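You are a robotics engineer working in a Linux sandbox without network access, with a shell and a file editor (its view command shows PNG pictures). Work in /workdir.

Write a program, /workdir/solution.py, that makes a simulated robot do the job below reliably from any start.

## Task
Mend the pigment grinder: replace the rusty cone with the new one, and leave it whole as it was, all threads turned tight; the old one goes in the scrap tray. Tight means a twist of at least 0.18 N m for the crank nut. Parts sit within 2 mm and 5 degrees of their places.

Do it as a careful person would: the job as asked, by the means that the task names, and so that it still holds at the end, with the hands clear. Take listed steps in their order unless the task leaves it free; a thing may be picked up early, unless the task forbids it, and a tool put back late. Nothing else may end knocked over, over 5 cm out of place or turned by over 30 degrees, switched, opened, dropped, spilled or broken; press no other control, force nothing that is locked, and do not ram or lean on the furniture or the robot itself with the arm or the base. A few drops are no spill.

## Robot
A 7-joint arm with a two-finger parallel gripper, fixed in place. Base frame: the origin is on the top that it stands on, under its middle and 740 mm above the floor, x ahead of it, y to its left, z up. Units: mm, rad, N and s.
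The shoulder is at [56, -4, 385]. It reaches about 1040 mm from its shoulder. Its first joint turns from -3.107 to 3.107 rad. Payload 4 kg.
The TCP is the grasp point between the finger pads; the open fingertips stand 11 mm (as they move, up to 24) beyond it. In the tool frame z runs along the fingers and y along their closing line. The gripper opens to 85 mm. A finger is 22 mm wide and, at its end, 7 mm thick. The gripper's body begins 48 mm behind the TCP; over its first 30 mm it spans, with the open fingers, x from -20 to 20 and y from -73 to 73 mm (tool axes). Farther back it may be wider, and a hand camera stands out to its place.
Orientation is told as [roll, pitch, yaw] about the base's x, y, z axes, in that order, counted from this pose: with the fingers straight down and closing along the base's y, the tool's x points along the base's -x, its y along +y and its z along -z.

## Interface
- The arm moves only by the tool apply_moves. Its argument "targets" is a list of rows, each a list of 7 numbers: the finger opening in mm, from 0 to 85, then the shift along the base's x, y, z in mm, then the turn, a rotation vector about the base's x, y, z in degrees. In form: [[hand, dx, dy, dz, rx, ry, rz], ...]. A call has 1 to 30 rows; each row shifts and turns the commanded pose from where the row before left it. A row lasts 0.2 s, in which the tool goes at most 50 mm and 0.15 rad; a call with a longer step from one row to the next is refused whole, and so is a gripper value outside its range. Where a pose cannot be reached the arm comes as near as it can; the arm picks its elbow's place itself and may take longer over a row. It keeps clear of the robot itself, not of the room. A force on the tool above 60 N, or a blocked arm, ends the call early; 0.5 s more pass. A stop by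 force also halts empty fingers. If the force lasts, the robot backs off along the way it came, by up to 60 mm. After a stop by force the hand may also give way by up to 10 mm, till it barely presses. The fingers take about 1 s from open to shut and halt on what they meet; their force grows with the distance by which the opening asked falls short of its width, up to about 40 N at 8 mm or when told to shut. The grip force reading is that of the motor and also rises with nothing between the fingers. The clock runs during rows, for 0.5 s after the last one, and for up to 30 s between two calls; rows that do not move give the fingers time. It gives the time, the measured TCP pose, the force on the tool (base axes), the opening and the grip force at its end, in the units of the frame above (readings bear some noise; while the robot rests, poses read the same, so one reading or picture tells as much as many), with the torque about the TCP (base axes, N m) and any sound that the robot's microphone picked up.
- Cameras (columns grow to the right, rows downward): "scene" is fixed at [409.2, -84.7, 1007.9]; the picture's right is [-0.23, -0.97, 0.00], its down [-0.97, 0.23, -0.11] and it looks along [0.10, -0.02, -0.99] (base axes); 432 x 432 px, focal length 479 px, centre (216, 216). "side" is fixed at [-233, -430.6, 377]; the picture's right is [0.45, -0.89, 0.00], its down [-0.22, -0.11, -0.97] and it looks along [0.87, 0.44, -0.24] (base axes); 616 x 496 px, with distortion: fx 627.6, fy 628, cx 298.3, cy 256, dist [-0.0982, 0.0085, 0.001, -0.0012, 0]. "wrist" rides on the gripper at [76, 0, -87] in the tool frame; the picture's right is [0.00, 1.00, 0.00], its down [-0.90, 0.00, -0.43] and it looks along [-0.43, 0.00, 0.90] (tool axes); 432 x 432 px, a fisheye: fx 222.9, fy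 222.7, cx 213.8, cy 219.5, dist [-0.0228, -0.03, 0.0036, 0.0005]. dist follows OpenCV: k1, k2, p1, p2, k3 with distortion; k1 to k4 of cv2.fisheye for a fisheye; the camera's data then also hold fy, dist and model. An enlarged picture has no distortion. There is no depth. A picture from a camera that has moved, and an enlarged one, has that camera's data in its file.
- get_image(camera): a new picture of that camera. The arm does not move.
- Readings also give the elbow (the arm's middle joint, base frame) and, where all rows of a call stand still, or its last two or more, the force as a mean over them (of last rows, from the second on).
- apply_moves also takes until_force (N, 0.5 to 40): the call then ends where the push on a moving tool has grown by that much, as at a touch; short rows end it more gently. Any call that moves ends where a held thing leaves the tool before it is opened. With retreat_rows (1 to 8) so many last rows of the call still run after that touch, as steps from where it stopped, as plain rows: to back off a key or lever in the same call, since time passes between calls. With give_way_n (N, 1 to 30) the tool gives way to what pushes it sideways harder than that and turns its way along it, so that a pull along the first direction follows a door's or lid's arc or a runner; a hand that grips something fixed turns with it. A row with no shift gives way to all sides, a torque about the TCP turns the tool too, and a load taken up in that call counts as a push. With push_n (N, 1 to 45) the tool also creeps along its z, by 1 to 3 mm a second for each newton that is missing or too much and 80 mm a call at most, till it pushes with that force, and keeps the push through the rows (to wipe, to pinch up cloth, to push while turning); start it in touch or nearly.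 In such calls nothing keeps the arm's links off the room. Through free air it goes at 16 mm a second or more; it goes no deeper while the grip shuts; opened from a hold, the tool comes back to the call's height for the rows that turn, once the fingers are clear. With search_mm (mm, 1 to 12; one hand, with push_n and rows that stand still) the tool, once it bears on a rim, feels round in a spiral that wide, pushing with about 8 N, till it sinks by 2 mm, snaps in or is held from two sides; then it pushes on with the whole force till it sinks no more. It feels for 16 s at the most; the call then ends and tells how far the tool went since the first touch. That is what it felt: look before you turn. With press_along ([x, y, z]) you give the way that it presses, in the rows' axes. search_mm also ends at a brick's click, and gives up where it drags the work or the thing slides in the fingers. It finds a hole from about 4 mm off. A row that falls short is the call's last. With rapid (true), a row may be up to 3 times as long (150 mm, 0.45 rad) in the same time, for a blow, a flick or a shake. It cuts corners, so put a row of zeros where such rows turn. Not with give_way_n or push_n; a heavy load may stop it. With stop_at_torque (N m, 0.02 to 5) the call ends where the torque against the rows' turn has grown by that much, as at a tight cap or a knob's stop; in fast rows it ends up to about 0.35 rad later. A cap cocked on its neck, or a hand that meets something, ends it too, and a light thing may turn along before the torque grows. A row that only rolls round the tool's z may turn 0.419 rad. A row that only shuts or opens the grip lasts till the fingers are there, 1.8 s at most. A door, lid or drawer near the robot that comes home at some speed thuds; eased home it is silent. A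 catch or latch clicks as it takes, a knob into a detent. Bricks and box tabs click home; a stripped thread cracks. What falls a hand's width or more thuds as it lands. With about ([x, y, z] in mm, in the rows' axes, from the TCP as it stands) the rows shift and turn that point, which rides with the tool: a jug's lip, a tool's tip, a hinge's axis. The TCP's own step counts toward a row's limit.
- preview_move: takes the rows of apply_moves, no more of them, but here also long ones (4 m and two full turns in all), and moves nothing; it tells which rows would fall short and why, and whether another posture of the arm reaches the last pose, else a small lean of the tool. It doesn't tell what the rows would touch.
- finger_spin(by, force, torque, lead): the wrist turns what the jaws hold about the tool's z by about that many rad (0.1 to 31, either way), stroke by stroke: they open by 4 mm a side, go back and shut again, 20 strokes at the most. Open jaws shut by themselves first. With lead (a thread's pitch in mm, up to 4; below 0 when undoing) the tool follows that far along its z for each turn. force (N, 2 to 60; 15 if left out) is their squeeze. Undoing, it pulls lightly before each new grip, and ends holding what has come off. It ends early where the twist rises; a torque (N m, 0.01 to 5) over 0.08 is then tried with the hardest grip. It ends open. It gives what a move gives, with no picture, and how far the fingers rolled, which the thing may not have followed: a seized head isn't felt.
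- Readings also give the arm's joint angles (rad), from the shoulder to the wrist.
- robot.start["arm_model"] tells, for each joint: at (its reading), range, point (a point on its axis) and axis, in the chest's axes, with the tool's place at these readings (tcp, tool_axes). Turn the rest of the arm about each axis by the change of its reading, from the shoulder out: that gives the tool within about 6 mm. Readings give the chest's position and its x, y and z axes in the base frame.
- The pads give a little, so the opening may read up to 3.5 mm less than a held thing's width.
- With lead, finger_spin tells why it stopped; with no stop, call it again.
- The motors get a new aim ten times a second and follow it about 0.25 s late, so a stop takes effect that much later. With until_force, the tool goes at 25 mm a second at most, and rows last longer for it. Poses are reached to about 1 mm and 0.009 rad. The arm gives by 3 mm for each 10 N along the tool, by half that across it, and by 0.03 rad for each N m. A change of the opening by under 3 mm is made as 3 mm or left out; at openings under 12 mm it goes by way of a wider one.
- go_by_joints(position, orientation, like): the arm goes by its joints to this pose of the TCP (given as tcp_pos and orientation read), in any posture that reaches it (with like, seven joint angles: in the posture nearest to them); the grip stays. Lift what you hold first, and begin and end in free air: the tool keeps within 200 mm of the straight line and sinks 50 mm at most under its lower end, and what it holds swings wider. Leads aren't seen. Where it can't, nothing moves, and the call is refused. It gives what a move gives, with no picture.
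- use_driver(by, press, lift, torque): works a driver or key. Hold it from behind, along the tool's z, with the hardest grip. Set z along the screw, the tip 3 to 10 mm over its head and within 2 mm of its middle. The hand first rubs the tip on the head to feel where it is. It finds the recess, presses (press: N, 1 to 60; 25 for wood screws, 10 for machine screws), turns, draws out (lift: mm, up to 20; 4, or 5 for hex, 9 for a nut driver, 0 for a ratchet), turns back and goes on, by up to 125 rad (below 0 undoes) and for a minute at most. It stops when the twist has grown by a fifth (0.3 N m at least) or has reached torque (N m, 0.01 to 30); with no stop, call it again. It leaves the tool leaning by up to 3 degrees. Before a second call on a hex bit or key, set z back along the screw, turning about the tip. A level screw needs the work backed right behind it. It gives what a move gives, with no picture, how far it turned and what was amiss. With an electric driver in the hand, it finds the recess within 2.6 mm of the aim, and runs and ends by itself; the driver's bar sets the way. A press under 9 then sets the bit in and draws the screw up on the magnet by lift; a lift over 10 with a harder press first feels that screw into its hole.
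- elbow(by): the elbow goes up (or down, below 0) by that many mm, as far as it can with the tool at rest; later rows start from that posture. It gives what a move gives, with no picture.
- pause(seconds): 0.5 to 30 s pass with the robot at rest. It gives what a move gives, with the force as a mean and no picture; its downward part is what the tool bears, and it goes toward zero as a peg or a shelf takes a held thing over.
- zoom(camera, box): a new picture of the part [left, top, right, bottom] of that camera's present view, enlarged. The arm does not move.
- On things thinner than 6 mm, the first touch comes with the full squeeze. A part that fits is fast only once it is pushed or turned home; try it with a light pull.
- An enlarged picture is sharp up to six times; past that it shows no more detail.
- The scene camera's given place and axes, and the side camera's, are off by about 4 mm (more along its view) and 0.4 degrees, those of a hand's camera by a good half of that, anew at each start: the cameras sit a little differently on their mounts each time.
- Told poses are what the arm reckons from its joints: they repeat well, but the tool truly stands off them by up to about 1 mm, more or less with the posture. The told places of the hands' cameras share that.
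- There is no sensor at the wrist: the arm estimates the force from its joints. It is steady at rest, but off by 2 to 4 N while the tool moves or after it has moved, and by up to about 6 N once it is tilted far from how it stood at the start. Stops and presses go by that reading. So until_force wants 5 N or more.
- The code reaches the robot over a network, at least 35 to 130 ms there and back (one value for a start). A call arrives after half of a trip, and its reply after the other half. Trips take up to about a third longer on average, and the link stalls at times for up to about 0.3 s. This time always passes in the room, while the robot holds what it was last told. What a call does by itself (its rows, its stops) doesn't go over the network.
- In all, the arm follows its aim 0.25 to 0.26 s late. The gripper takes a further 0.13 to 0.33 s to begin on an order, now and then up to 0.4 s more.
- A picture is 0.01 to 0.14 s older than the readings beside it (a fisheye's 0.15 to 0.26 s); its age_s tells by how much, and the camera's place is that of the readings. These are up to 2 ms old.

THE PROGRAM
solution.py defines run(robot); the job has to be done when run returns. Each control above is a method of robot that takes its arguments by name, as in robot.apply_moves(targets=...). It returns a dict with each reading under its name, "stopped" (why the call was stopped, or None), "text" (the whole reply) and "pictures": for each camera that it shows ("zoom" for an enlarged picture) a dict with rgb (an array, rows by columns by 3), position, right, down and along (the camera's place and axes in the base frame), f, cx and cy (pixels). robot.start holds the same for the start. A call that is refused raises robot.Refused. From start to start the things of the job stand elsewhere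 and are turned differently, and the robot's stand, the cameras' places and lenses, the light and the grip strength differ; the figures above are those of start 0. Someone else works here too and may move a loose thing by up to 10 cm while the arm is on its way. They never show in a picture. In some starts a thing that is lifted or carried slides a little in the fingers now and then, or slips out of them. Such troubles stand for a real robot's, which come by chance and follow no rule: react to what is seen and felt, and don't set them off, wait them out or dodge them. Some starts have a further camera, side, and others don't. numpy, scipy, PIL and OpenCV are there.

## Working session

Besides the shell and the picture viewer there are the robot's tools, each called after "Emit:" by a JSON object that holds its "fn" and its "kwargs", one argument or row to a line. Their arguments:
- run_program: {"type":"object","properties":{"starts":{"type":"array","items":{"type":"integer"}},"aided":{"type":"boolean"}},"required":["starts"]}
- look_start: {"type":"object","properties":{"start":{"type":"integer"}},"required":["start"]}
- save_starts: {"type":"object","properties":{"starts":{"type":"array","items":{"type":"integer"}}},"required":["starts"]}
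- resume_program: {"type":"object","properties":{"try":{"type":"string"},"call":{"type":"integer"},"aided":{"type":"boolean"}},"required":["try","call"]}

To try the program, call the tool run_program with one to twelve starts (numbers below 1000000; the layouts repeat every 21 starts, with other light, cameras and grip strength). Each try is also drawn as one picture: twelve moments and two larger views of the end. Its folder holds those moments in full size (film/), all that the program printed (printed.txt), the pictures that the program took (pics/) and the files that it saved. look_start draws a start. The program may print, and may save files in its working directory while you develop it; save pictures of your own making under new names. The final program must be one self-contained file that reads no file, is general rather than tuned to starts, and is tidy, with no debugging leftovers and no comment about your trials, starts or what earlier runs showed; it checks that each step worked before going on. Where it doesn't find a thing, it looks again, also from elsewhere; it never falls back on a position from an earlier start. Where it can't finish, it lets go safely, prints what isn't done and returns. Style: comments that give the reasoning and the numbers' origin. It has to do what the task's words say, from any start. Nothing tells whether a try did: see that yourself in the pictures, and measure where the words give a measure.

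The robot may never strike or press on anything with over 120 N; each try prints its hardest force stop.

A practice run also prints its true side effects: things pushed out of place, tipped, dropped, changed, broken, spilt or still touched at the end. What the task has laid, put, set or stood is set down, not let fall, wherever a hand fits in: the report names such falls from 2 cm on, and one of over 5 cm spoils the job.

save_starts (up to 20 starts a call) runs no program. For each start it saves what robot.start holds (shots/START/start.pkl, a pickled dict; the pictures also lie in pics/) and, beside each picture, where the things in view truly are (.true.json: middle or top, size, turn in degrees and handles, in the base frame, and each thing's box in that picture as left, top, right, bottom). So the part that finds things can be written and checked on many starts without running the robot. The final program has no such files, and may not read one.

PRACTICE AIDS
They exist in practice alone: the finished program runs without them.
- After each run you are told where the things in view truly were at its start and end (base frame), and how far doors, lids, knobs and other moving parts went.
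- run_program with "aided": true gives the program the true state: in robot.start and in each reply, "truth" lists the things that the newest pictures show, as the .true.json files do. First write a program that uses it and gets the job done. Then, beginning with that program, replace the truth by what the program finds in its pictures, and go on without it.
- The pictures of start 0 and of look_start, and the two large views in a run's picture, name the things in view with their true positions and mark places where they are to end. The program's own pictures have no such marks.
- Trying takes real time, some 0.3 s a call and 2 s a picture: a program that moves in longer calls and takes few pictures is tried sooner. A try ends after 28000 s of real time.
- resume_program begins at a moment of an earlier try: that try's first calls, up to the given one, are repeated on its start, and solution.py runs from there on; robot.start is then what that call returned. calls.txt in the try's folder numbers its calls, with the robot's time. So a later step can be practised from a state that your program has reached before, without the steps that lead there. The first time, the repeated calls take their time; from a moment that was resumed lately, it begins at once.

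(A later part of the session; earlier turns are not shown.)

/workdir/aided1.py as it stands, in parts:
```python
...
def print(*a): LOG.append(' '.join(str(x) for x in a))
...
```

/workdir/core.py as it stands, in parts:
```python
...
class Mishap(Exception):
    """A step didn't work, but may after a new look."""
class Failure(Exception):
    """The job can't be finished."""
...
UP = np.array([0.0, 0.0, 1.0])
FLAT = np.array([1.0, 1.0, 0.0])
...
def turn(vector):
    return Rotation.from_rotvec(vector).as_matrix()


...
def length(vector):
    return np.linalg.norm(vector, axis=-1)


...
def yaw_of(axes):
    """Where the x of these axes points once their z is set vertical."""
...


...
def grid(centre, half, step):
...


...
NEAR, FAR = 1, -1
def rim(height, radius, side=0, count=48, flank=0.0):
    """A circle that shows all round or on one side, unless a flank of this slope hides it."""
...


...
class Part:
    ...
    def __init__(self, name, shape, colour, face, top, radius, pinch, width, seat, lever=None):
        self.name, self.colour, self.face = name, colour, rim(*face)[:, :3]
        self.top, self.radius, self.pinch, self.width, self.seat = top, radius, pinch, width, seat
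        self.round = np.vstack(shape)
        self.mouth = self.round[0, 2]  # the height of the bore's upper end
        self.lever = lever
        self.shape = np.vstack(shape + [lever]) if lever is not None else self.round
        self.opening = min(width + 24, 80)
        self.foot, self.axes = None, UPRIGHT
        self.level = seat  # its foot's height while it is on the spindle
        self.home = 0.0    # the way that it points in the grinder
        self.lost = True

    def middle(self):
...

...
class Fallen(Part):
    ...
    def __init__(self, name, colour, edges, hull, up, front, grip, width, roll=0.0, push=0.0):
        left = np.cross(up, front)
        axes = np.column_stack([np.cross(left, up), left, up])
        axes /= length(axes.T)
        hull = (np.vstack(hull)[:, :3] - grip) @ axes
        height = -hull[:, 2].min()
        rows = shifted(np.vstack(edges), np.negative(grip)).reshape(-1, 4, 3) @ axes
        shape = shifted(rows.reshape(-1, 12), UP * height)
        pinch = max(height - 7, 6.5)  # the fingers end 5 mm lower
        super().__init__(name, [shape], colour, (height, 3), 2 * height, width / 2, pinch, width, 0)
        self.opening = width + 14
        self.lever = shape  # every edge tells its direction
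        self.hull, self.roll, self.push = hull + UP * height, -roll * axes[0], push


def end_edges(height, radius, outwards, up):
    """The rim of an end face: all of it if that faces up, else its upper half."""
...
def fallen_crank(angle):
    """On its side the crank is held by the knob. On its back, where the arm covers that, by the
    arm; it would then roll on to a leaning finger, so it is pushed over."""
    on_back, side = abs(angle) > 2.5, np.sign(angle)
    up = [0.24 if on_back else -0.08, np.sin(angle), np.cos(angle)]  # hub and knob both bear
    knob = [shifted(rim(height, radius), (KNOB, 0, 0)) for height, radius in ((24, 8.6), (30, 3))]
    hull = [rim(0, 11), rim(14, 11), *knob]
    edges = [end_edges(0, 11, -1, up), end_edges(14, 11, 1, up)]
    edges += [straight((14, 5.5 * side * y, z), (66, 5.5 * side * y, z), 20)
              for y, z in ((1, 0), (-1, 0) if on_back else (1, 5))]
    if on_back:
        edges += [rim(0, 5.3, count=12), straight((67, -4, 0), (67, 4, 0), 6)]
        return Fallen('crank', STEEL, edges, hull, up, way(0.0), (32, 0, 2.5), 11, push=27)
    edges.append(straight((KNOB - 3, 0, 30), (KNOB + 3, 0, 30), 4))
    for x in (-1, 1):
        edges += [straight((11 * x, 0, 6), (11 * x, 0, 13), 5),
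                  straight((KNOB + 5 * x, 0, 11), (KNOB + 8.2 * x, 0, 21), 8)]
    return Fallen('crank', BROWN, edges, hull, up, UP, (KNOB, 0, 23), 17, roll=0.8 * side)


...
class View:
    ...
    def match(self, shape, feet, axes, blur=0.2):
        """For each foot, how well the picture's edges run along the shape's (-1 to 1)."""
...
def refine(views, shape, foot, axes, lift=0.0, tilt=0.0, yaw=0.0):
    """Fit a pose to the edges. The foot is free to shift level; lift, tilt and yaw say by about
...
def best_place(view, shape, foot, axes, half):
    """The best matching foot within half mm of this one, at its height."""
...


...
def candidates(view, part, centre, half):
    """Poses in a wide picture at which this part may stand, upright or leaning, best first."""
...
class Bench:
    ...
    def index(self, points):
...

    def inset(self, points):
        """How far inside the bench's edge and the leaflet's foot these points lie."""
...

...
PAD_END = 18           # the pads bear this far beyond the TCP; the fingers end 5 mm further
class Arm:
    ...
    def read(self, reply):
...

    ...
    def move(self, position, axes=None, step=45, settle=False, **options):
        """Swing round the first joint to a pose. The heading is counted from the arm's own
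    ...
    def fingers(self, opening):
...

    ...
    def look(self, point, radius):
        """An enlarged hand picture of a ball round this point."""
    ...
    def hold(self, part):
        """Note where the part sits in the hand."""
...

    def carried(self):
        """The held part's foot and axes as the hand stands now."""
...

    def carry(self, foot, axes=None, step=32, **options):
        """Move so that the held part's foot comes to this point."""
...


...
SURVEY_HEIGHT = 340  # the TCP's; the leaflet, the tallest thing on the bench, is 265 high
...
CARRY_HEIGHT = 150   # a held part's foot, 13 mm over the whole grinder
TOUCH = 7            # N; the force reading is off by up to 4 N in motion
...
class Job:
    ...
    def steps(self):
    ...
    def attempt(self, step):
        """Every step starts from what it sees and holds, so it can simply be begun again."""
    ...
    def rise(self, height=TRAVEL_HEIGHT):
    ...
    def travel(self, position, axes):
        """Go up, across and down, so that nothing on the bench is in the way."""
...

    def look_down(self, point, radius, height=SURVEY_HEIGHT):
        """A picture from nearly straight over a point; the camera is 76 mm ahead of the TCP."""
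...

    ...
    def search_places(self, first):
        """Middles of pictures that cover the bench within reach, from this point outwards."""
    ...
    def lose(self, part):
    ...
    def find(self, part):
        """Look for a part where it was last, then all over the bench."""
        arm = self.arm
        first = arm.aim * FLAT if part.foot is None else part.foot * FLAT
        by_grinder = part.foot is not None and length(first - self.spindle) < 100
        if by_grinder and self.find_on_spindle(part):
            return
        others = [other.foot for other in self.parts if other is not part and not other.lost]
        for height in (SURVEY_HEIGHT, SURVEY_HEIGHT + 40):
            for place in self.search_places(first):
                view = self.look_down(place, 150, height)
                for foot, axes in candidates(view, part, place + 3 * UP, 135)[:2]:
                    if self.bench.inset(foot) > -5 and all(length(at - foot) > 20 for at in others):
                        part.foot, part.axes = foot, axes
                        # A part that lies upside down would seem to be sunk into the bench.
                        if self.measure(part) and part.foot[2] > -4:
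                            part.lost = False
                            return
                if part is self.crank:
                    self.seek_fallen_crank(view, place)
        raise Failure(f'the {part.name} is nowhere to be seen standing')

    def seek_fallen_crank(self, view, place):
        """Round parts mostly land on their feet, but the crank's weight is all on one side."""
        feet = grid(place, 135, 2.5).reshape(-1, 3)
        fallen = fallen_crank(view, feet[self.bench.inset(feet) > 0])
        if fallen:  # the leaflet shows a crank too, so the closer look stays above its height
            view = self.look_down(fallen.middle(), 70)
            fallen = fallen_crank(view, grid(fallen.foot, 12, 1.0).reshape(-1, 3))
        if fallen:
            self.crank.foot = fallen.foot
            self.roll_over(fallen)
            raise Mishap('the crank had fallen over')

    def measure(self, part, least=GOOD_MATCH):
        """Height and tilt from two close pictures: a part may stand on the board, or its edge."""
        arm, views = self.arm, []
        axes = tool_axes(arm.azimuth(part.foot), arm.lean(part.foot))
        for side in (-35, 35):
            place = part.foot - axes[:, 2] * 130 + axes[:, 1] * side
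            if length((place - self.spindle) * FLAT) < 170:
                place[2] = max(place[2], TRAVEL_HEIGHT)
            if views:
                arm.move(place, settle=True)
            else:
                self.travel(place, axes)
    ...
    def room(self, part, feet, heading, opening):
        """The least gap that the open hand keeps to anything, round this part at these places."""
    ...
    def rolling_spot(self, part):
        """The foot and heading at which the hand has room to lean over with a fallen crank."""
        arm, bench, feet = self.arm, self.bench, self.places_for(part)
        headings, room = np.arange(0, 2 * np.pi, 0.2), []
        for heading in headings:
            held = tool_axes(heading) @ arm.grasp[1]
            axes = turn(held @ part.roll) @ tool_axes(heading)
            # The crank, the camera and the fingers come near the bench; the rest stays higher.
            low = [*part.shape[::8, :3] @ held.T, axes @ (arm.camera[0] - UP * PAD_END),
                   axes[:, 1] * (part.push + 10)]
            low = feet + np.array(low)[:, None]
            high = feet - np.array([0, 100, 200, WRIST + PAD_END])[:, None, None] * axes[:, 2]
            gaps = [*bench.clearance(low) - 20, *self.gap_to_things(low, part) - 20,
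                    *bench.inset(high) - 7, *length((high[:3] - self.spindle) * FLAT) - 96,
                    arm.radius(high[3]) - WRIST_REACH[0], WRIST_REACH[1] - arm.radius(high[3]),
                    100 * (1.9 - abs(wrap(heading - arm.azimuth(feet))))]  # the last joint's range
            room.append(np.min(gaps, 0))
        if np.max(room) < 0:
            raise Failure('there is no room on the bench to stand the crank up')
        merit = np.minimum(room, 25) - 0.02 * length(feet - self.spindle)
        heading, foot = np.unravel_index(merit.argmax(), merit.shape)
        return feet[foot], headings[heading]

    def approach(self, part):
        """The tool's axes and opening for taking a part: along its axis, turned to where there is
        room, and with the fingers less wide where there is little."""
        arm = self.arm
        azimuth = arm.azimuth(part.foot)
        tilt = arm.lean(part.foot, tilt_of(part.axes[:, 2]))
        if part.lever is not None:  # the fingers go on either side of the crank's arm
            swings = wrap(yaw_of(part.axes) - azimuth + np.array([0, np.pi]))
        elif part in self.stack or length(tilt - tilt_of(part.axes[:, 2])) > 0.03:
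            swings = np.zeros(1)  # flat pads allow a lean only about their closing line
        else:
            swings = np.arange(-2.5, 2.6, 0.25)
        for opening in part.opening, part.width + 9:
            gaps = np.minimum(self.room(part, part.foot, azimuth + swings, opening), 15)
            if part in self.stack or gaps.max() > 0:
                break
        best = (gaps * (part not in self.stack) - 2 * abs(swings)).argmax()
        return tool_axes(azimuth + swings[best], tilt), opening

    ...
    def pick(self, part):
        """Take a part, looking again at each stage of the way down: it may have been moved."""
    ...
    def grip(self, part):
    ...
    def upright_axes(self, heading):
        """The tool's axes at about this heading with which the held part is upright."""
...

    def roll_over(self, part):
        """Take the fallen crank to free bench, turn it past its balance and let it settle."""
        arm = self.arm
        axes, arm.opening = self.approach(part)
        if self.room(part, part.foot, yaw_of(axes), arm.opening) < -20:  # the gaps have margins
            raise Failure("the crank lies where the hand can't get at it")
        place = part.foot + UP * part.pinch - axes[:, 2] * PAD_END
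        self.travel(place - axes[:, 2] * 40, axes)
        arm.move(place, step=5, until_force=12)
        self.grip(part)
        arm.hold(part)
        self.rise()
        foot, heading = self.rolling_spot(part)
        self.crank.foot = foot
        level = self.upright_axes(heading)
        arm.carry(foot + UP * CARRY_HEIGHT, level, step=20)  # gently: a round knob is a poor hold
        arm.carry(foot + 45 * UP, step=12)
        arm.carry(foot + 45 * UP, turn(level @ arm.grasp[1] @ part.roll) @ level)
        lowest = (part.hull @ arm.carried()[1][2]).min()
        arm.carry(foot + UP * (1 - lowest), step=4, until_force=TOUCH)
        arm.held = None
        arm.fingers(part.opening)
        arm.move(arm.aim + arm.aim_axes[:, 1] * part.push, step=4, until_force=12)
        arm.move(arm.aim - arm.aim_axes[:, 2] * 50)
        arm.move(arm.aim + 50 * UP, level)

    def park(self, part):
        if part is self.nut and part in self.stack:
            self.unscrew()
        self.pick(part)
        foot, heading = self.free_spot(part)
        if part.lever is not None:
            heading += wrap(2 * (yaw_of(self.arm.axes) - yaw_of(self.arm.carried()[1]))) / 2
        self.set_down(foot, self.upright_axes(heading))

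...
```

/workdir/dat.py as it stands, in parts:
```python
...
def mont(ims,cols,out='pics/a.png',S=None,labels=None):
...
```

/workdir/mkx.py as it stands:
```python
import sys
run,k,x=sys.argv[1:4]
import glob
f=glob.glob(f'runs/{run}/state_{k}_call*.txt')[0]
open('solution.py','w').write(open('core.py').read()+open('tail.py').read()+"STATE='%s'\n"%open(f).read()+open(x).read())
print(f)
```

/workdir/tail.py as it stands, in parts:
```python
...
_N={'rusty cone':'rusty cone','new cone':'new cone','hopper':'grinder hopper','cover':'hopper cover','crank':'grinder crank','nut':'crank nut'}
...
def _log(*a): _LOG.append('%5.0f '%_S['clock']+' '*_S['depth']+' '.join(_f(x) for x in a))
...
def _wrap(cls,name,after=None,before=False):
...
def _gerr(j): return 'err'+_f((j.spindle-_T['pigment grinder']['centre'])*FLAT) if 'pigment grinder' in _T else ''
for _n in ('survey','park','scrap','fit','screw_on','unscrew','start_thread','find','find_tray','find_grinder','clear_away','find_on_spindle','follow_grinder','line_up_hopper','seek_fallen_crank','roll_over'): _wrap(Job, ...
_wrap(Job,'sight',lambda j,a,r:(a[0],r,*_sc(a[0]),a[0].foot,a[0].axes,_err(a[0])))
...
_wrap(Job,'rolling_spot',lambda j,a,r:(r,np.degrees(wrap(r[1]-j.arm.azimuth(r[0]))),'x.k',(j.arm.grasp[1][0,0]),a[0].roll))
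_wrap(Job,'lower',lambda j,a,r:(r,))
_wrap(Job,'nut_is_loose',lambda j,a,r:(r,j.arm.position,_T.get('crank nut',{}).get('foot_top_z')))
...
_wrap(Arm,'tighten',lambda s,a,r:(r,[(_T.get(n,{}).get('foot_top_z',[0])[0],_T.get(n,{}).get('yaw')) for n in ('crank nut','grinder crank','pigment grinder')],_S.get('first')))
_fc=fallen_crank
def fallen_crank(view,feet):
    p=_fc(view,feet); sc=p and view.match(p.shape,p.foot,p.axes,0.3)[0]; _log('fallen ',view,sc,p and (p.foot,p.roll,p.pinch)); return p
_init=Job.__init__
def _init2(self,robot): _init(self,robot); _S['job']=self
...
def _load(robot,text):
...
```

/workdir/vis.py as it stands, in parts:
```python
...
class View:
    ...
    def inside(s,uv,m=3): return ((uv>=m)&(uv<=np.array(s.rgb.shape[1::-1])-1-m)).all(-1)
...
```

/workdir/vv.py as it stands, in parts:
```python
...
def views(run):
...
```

View /workdir/pics/a.png

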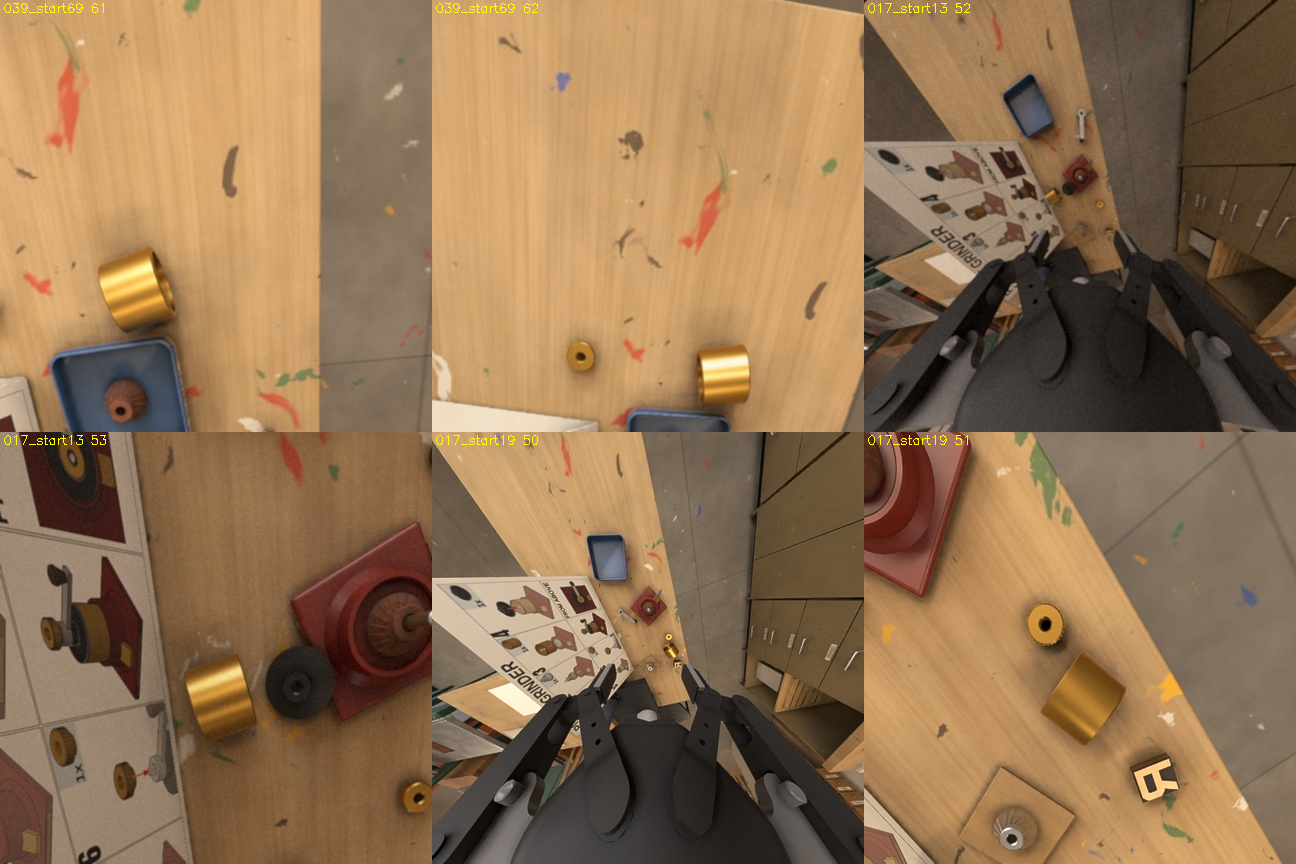

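```bash
cd /workdir; python - <<'E'
s=open('core.py').read()
def rep(a,b):
    global s
    assert s.count(a)==1,(s.count(a),a)
    s=s.replace(a,b)
rep("""        self.lever = lever
        self.shape =""","""        self.lever = lever
        self.grips = np.array([0, np.pi])  # the hand's headings, counted from a lever's direction
        self.shape =""")
rep("""        self.hull, self.roll, self.push = hull + UP * height, -roll * axes[0], push
""","""        self.hull, self.roll, self.push = hull + UP * height, -roll * axes[0], push
        if roll > 1:  # held the other way round, so long a roll would put the camera on the bench
            self.grips = np.zeros(1)
""")
rep("azimuth + np.array([0, np.pi]))","azimuth + part.grips)")
a=s.index("        for height in (SURVEY_HEIGHT, SURVEY_HEIGHT + 40):"); b=s.index("    def measure(self, part")
s=s[:a]+'''        for height in (SURVEY_HEIGHT, SURVEY_HEIGHT + 40):
            searched = []
            for place in self.search_places(first):
                view = self.look_down(place, 150, height)
                searched.append((view, place))
                for foot, axes in candidates(view, part, place + 3 * UP, 135)[:2]:
                    if self.is_unclaimed(foot, part):
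                        part.foot, part.axes = foot, axes
                        # A part that lies upside down would seem to be sunk into the bench.
                        if self.measure(part) and part.foot[2] > -4:
                            part.lost = False
                            return
            for view, place in searched:
                self.seek_fallen(part, view, place)
        raise Failure(f'the {part.name} is nowhere to be seen in a way that it can be taken')

    def is_unclaimed(self, feet, part):
        """Whether these places lie on the bench and aren't those of another part."""
        others = [other.foot for other in self.parts if other is not part and not other.lost]
        gaps = [length(feet - foot) - 20 for foot in others] + [self.bench.inset(feet) + 5]
        return np.min(gaps, 0) > 0

    def seek_fallen(self, part, view, place):
        """If the picture shows the part lying, stand it up; it then has to be found anew."""
        feet = grid(place, 135, 2.5).reshape(-1, 3)
        fallen = find_fallen(view, part, feet[self.is_unclaimed(feet, part)])
        if fallen:  # the leaflet shows the parts too, so the closer look stays above its height
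            view = self.look_down(fallen.middle(), 70)
            fallen = find_fallen(view, part, grid(fallen.foot, 12, 1.0).reshape(-1, 3))
        if fallen:
            try:
                self.roll_over(fallen)
            finally:
                part.foot = fallen.foot
            raise Mishap(f'the {part.name} had fallen over')

'''+s[b:]
rep("""        others = [other.foot for other in self.parts if other is not part and not other.lost]
        for height""","""        for height""")
rep("lean over with a fallen crank.","lean over with a fallen part.")
rep("""            # The crank, the camera and the fingers come near the bench; the rest stays higher.
            low = [*part.shape[::8, :3] @ held.T, axes @ (arm.camera[0] - UP * PAD_END),
                   axes[:, 1] * (part.push + 10)]
""","""            # The part, the camera, the fingers and their root come near the bench; the rest of the
            # hand and the wrist stay higher.
            low = [*part.shape[::8, :3] @ held.T, axes @ (arm.camera[0] - UP * PAD_END),
                   axes[:, 1] * (part.push + 10), axes[:, 2] * -60]
""")
rep("*length((high[:3] - self.spindle) * FLAT) - 96","*length((high - self.spindle) * FLAT) - 96")
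rep("raise Failure('there is no room on the bench to stand the crank up')","raise Failure(f'there is no room on the bench to stand the {part.name} up')")
rep('"""Take the fallen crank to free bench','"""Take a fallen part to free bench')
rep('''raise Failure("the crank lies where the hand can't get at it")''','''raise Failure(f"the {part.name} lies where the hand can't get at it")''')
rep("""        foot, heading = self.rolling_spot(part)
        self.crank.foot = foot
""","""        foot, heading = self.rolling_spot(part)
        part.foot = foot
""")
open('core.py','w').write(s)
t=open('tail.py').read()
t=t.replace("'seek_fallen_crank',","'seek_fallen',")
a=t.index("_fc=fallen_crank"); b=t.index("_init=Job.__init__")
t=t[:a]+"""_fc=find_fallen
def find_fallen(view,part,feet):
    p=_fc(view,part,feet); sc=p and view.match(p.shape,p.foot,p.axes,0.3)[0]; _log('fallen ',view,sc,p and (p.foot,p.axes,p.roll,p.pinch),[_T[_N[part.name]][k] for k in('centre','tilt')] if _N[part.name] in _T else ''); return p
"""+t[b:]
t=t.replace("'seek_fallen',","")
open('tail.py','w').write(t)
E
python smoke.py; grep -n "slipped" -B6 -A3 runs/039_start69/log.txt | cut -c1-200; sed -n 228,238p runs/039_start69/calls.txt | cut -c1-200
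```

```text
rusty cone 54 46 [433. 414.   0.]
new cone 32 46 [433. 414.   0.]
hopper 54 80 [445. 396.   0.]
cover 54 46 [445. 396.   0.]
crank 90 46 [445. 384.   0.]
nut 57 37 [433. 414.   0.]
114-  341  sight hopper True v58 0.87 [576.0 429.7 0.0] R(0.0,0.0,y-5.5) err[-0.0 0.7 0.0] ttilt 0 tyaw 3.0
115-  344  .c230 8 until_f=12 (576.80 430.50 48.40) F (-1.50 -0.70 0.10) tz -0.09 gap 80.50 
116-  344  sight hopper True v59 0.84 [575.7 429.6 0.0] R(0.0,0.0,y-5.5) err[-0.3 0.6 0.0] ttilt 0 tyaw 3.0
117-  345  sight hopper True v60 0.80 [575.7 429.6 0.0] R(0.0,0.0,y-5.5) err[-0.3 0.6 0.0] ttilt 0 tyaw 3.0
118-  345  hold hopper [-1.5 -0.3 47.7] gap 55.40
119-  348  .c234 6  (577.10 430.50 198.40) F (-2.00 0.10 -0.80) tz -0.13 gap 44.60 stopped in row 6: the held thing left the tool
120:  348  !! Mishap the hopper slipped out of the fingers
121-  348 > fit hopper
122-  348  > find hopper
123-  495   .c260 19  (-9.50 250.00 339.80) F (-0.80 -0.20 -1.20) tz -0.10 gap 44.60 out of reach, approached as far as the arm can: row 16 (row 16: the arm would meet the robot's body; short by 
228 341.1 s apply_moves
229 341.2 s zoom
230 343.7 s apply_moves
231 343.8 s zoom
232 345.4 s apply_moves
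233 345.4 s zoom
234 347.7 s apply_moves
235 349.2 s apply_moves
236 350.6 s apply_moves
237 350.7 s zoom
238 363.6 s apply_moves
```

```bash
cd /workdir; cat > x_rec.py <<'E'
def _run(robot):
    j=_load(robot,STATE); a=j.arm; p=getattr(j,PART); j.lose(p); p.foot=a.position*FLAT; a.held=None; a.opening=a.gap
    for name,step in j.steps()[FROM:TO]: j.attempt(step); print('done',name)
    j.attempt(j.clear_away)
PART='hopper'; FROM=7; TO=8
E
python mkx.py 039_start69 7 x_rec.py; python -c "import solution"
```

```text
runs/039_start69/state_7_call221.txt
```

Emit:
{"fn": "resume_program", "kwargs": {
  "try": "039_start69",
  "call": 234,
  "aided": true
}}

```text
start 69: the program ran to its end; ended at 584 s after 84 calls; force stops 0; side effects: none; picture: runs/040_start69/film.png
truly, at the start (base frame, mm): pigment grinder middle [307.0, 250.0, 65.0], turned 4.0 degrees; new cone middle [189.0, 158.0, 23.0], turned -55.0 degrees; grinder hopper middle [307.0, 250.0, 68.0], turned 4.0 degrees; hopper cover middle [307.0, 250.0, 95.0], turned 4.0 degrees; grinder crank middle [336.0, 252.0, 121.0], turned 4.0 degrees; crank nut middle [307.0, 250.0, 128.0], turned 4.0 degrees; scrap top [428.0, 419.0, 4.0], turned 48.0 degrees; grinder leaflet middle [167.0, 427.0, 133.0], turned 44.0 degrees; etching paper middle [-113.0, 481.0, 110.0], its own corners [[7.0, 495.0, 110.0], [-99.0, 601.0, 110.0], [-233.0, 467.0, 110.0], [-127.0, 361.0, 110.0]], 100% lying open; scrap tray middle [428.0, 419.0, 13.0], turned 48.0 degrees; spares board middle [128.0, 153.0, 9.0], turned 59.0 degrees
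truly, at the end (base frame, mm): pigment grinder middle [307.0, 250.0, 65.0], turned 4.0 degrees; new cone middle [306.0, 250.0, 63.0], turned -61.0 degrees; grinder hopper middle [307.0, 249.0, 68.0], turned 90.0 degrees; hopper cover middle [312.0, 112.0, 11.0], turned -17.0 degrees; grinder crank middle [457.0, 271.0, 15.0], turned 33.0 degrees; crank nut middle [420.0, 566.0, 9.0], turned 36.0 degrees; rusty cone middle [428.0, 419.0, 21.0], turned 7.0 degrees; scrap top [428.0, 419.0, 4.0], turned 48.0 degrees; grinder leaflet middle [167.0, 427.0, 133.0], turned 44.0 degrees; spares board middle [128.0, 153.0, 9.0], turned 59.0 degrees; scrap tray middle [428.0, 419.0, 13.0], turned 48.0 degrees; letter r block middle [199.0, 13.0, 12.0], turned 31.0 degrees
done fit the hopper
mishaps: [' MOVED grinder hopper (579.00 436.00 37.00) 83.00 -> (560.00', ' Mishap the hopper had fallen over']
```

```bash
cd /workdir; cut -c1-220 runs/040_start69/log.txt | head -70
```

```text
  348 > fit hopper
  348  > find hopper
  377   measure hopper False v3 0.16 [522.1 475.6 7.7] R(0.0,0.0,y0.4) err[3.1 9.6 1.7] ttilt 90 tyaw 59.0
  482   .c30 19  (-9.70 249.80 340.20) F (-0.40 0.30 -0.90) tz -0.07 gap 44.60 out of reach, approached as far as the arm can: row 16 (row 16: the arm would meet the robot's body; short by 
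  492   .c32 25  (-9.50 249.90 340.20) F (-0.30 -0.10 -0.90) tz -0.08 gap 44.60 out of reach, approached as far as the arm can: row 1 (row 1: the arm would meet the robot's body; short by 35
  492   fallen  v0 0.72 ([518.3 467.2 0.0] R(0.0,0.0,y148.3) [-0.0 -0.8 -0.0] 20.94) ((519.00 466.00 28.00) 90)
  506   fallen  v15 0.84 ([518.9 467.5 0.0] R(0.0,0.0,y-31.2) [-0.0 -0.8 -0.0] 20.94) ((519.00 466.00 28.00) 90)
  506   > roll_over hopper
  514    .c38 9 until_f=12 (519.30 467.40 39.10) F (-0.70 -1.40 1.10) tz 0.13 gap 65.30 
  515    hold hopper [-0.2 0.1 39.9] gap 55.40
  517    rolling_spot ([594.7 424.6 0.0] 5.60) -77.59 x.k 1.00 [-0.0 -0.8 -0.0]
  525    .c44 7 until_f=7 (571.60 443.30 44.30) F (-1.60 -1.20 -2.70) tz 0.25 gap 55.40 
  526    !! MOVED grinder hopper (579.00 436.00 37.00) 83.00 -> (560.00 453.00 22.00) 87.00 180
  527    .c46 1 until_f=12 (572.40 443.30 44.70) F (-1.60 -0.80 -0.60) tz 0.28 gap 70.00 
  530   !! Mishap the hopper had fallen over
  530 > fit hopper
  530  > find hopper
  542   measure hopper True v18 0.61 [559.8 454.5 0.3] R(-1.2,0.6,y0.0) err[-0.2 1.5 0.3] ttilt 180 tyaw 87.0
  550  sight_grinder True v19 0.44 0.56 [305.6 251.2 0.0] err[-1.4 1.2 -0.0]
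  555  sight hopper True v20 0.67 [560.1 454.5 0.3] R(-1.2,0.6,y0.0) err[0.1 1.5 0.3] ttilt 180 tyaw 87.0
  557  .c63 8 until_f=12 (561.30 456.10 73.90) F (-0.60 -0.50 0.60) tz 0.05 gap 79.90 
  557  sight hopper True v21 0.60 [559.2 453.6 0.3] R(-1.2,0.6,y0.0) err[-0.8 0.6 0.3] ttilt 180 tyaw 87.0
  560  .c65 8 until_f=12 (560.30 455.00 48.40) F (-1.80 0.80 0.90) tz -0.10 gap 79.90 
  560  sight hopper True v22 0.65 [559.8 453.9 0.3] R(-1.2,0.6,y0.0) err[-0.2 0.9 0.3] ttilt 180 tyaw 87.0
  562  sight hopper True v23 0.64 [559.7 454.2 0.3] R(-1.2,0.6,y0.0) err[0.7 1.2 0.3] ttilt 180 tyaw 87.0
  562  hold hopper [-0.2 -0.5 48.4] gap 56.10
  567  hold hopper [-0.4 -0.6 48.4] gap 56.10
  567  sight_held hopper v25 0.62 grasp [-0.4 -0.6 48.4] R(-0.3,0.5,y3.3) err[-0.5 1.1 0.3] ttilt 179 tyaw 90.0
  570  > line_up_hopper
  574   .c75 18 until_f=10 (306.50 251.50 103.90) F (-1.50 -0.30 -1.60) tz -0.03 gap 56.10 
  578  .c79 4 until_f=7 (306.80 250.00 96.00) F (-0.20 0.10 -1.30) tz 0.01 gap 56.10 
  579  .c80 4 until_f=7 (307.20 251.30 95.00) F (-0.80 -0.50 -1.50) tz -0.03 gap 56.10 
  579  lower 0.60
  582  sight hopper True v28 0.60 [306.7 250.1 46.0] R(0.0,0.0,y3.3) err[-0.3 1.1 0.0] ttilt 180 tyaw 90.0
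  582 > clear_away
  584 END cpu 128.15 tray [427.6 420.2 0.0] crank angle 4.79 {'pigment grinder': ([307.0, 250.0, 65.0], 4.0, 0), 'grinder crank': ([457.0, 271.0, 15.0], 33.0, 0)}
```

View /workdir/runs/040_start69/film.png

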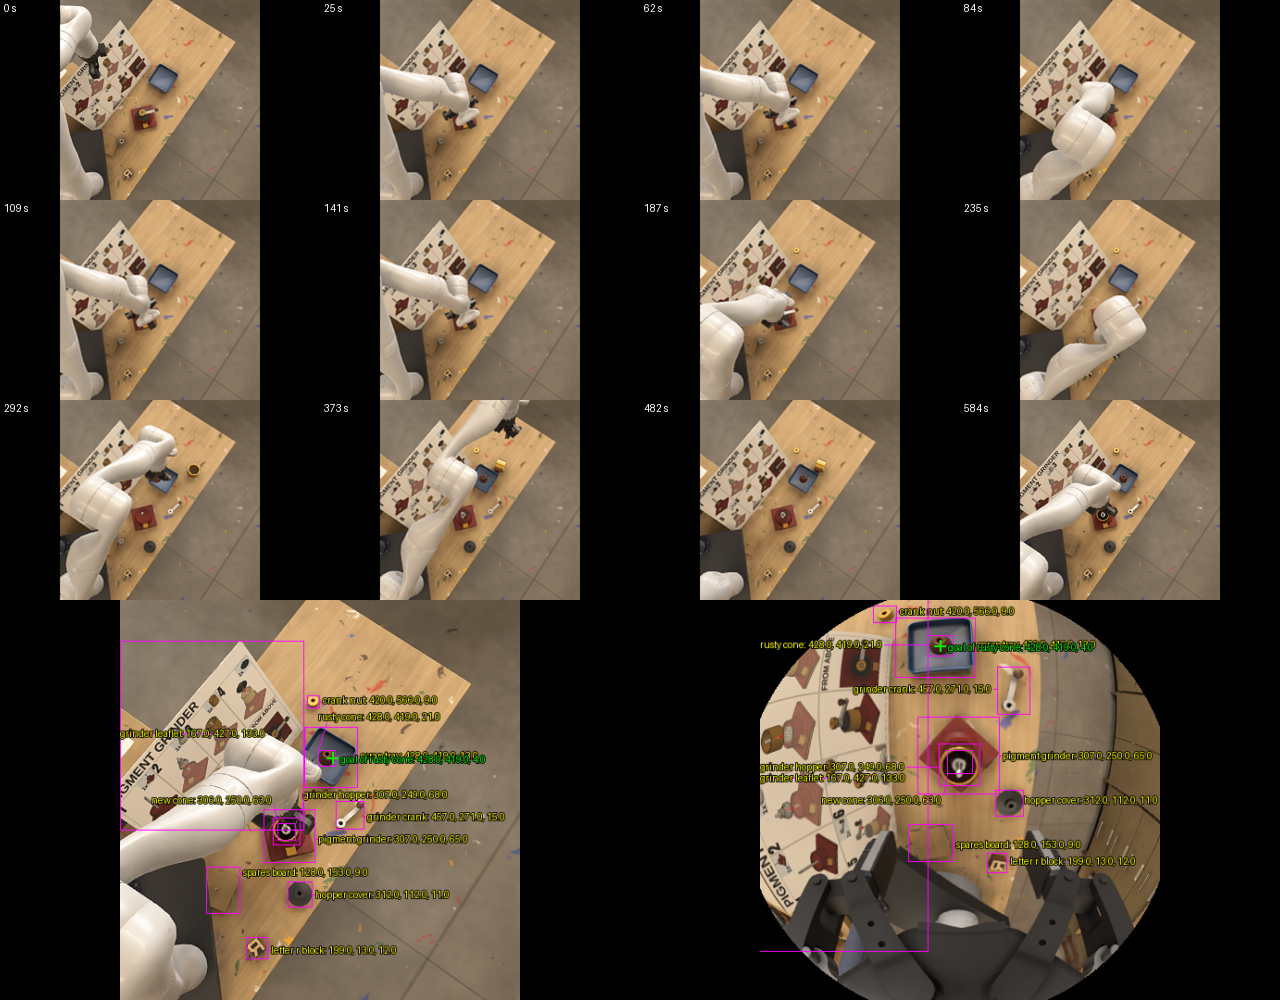

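```bash
cd /workdir; python - <<'E'
from vv import *
A=views('039_start69'); B=views('040_start69')
ims=[A[58]['rgb'],A[59]['rgb'],A[60]['rgb'],B[20]['rgb'],B[21]['rgb'],B[18]['rgb'],B[15]['rgb'],B[0]['rgb']]
mont(ims,4,'pics/a.png',S=480,labels=['up','up','up','down','down','down','side','side'])
E
```

```text
(no output)
```

View /workdir/pics/a.png

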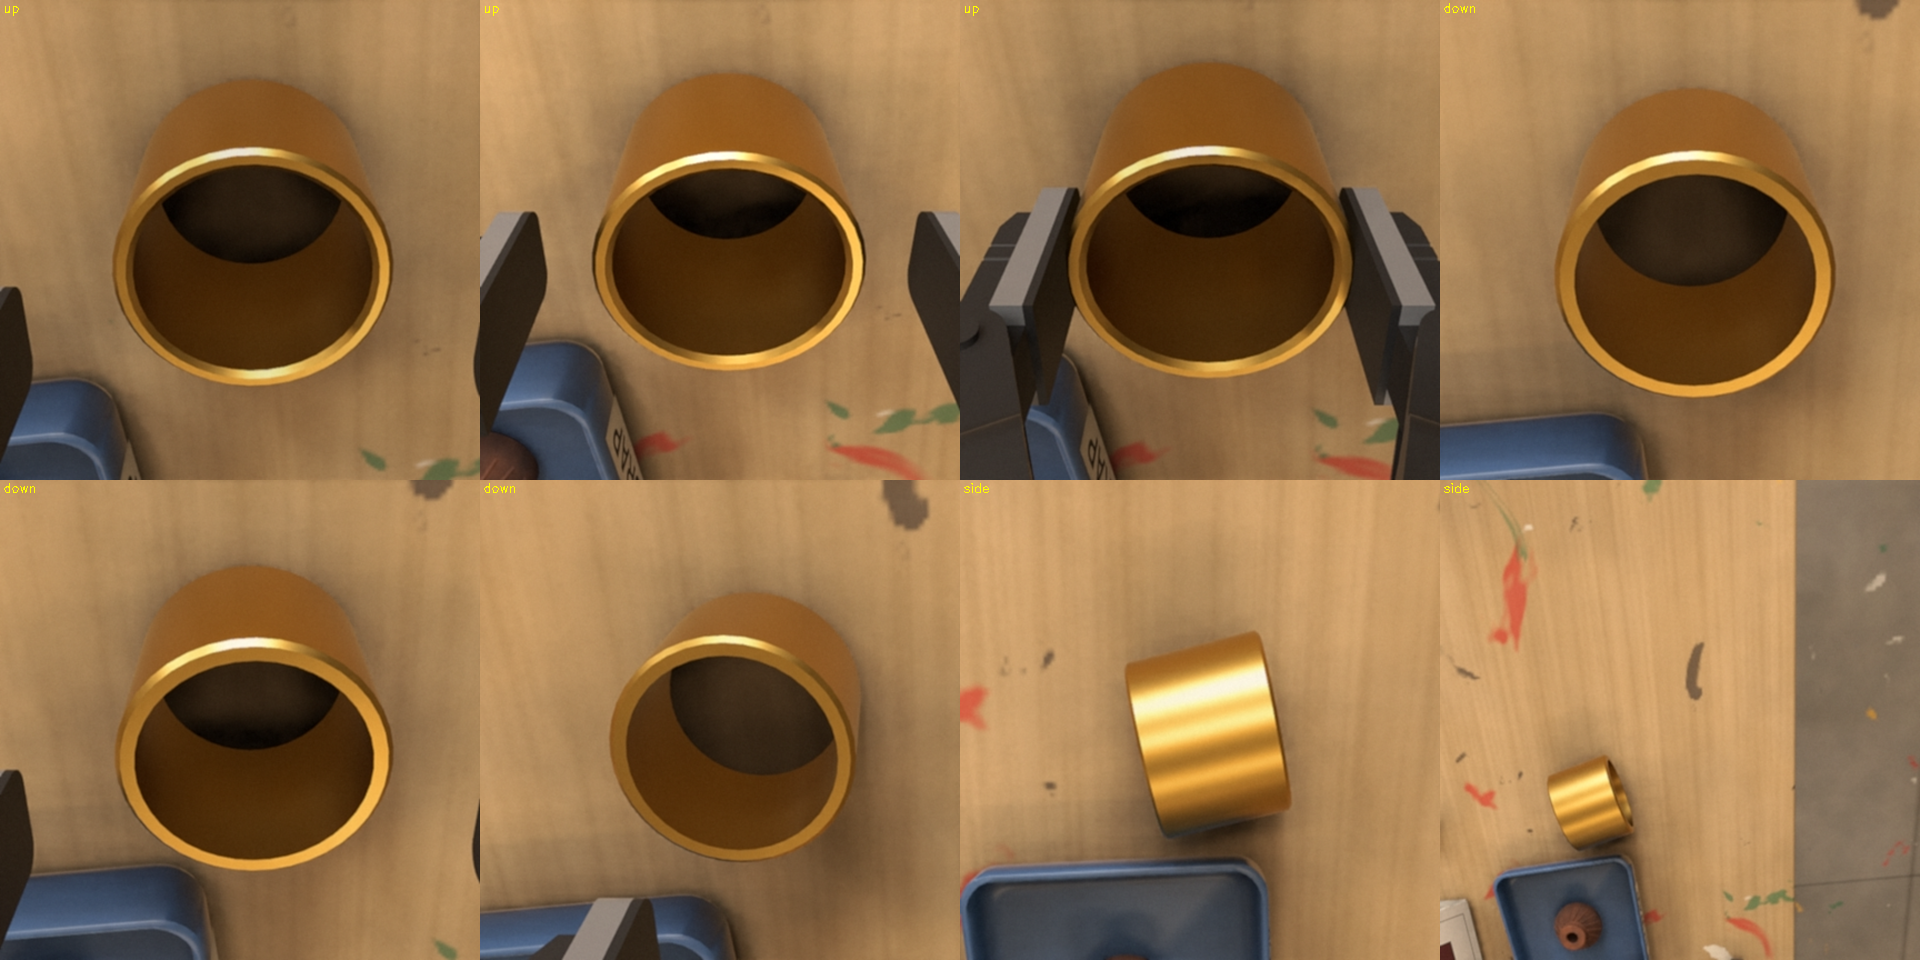

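```bash
cd /workdir; python - <<'E'
s=open('core.py').read()
def rep(a,b):
    global s
    assert s.count(a)==1,(s.count(a),a)
    s=s.replace(a,b)
a=s.index("    def roll_over(self, part):"); b=s.index("    def park(self, part):")
s=s[:a]+'''    def take_fallen(self, part):
        arm = self.arm
        axes, arm.opening = self.approach(part)
        if self.room(part, part.foot, yaw_of(axes), arm.opening) < -20:  # the gaps have margins
            raise Failure(f"the {part.name} lies where the hand can't get at it")
        place = part.foot + UP * part.pinch - axes[:, 2] * PAD_END
        self.travel(place - axes[:, 2] * 40, axes)
        arm.move(place, step=5, settle=True, until_force=12)
        self.grip(part)
        arm.hold(part)
        if part.name == 'hopper':  # it could be stood on either end
            top = arm.axes[:, 0] * (1 if self.faces_chamfer(part.middle()) else -1)
            part.roll *= np.sign(top @ part.axes[:, 0])
        self.rise()

    def faces_chamfer(self, middle):
        """Whether the lying hopper turns its top to the camera: only that is chamfered inside."""
        axes = self.arm.axes @ turn([0, np.pi / 2, 0])
        end = middle + axes[:, 2] * self.hopper.top / 2
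        view = self.arm.look(end, 38)
        scores = []
        for inner in [rim(0, 25), rim(-1, 24)], [rim(0, 24)]:
            shape = np.vstack([rim(0, 27), rim(-1, 28, NEAR), *inner])
            pose = refine([view], shape, best_place(view, shape, end, axes, 4), axes, 2, 0.03)
            scores.append(view.match(shape, *pose)[0])
        return scores[0] > scores[1]

    def roll_over(self, part):
        """Take a fallen part to free bench, turn it past its balance and let it settle."""
        arm = self.arm
        foot, heading = self.rolling_spot(part)
        part.foot = foot
        level = self.upright_axes(heading)
        arm.carry(foot + UP * CARRY_HEIGHT, level, step=20)  # gently: a round knob is a poor hold
        arm.carry(foot + 45 * UP, step=12)
        arm.carry(foot + 45 * UP, turn(level @ arm.grasp[1] @ part.roll) @ level)
        lowest = (part.hull @ arm.carried()[1][2]).min()
        arm.carry(foot + UP * (1 - lowest), step=4, until_force=TOUCH)
        arm.held = None
        arm.fingers(part.opening)
        arm.move(arm.aim + arm.aim_axes[:, 1] * part.push, step=4, until_force=12)
        arm.move(arm.aim - arm.aim_axes[:, 2] * 50)
        arm.move(arm.aim + 50 * UP, level)

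'''+s[b:]
rep("""                self.roll_over(fallen)
            finally:""","""                self.take_fallen(fallen)
                self.roll_over(fallen)
            finally:""")
open('core.py','w').write(s)
t=open('tail.py').read()
t=t.replace("'roll_over'):","'roll_over','take_fallen'):").replace("_wrap(Job,'lower'","_wrap(Job,'faces_chamfer',lambda j,a,r:(r,_S['view'],a[0]))\n_wrap(Job,'lower'")
open('tail.py','w').write(t)
E
cat > x_lay.py <<'E'
def _run(robot):
    j=Job(robot); a=j.arm; out=[]; steps=j.steps()
    def tt(p): t=_T[_N[p.name]]; return 't%d'%t['tilt']
    def lay(p):
        j.attempt(lambda: j.pick(p))
        p.push=0; p.roll=a.grasp[1][1]*(1.15 if p is j.hopper else 1.25)
        p.hull=np.vstack([rim(0,p.radius)[:,:3],rim(8,p.radius)[:,:3]])
        foot,heading=j.rolling_spot(p); level=j.upright_axes(heading)
        a.carry(foot+UP*CARRY_HEIGHT,level); a.carry(foot+60*UP); a.carry(foot+60*UP,turn(level@a.grasp[1]@p.roll)@level)
        low=(p.hull@a.carried()[1][2]).min(); a.carry(foot+UP*(12-low),step=4,until_force=TOUCH)
        a.held=None; a.fingers(p.opening); a.move(a.aim-a.aim_axes[:,2]*60); a.move(a.aim+50*UP,level)
        p.foot=foot; j.lose(p); j.look_down(foot,200); out.append('| %s laid %s'%(p.name[:3],tt(p))); _log('LAID',_T[_N[p.name]])
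    def test(p,n):
        for _ in range(n):
            try: lay(p)
            except (Mishap,Failure) as e: out.append('| nolay %s'%e); return
            j.attempt(lambda: j.find(p)); out.append('-> '+tt(p))
    try:
        for k,(name,step) in enumerate(steps[:8]):
            if k==4: test(j.hopper,2)
            if k==5: test(j.rusty,1)
            if k==6: test(j.new,1)
            j.attempt(step)
    except Failure as e: out.append('FAIL %s'%e)
    print(' '.join(out))
    j.attempt(j.clear_away)
E
cat core.py tail.py x_lay.py > solution.py; python -c "import solution"
```

```text
(no output)
```

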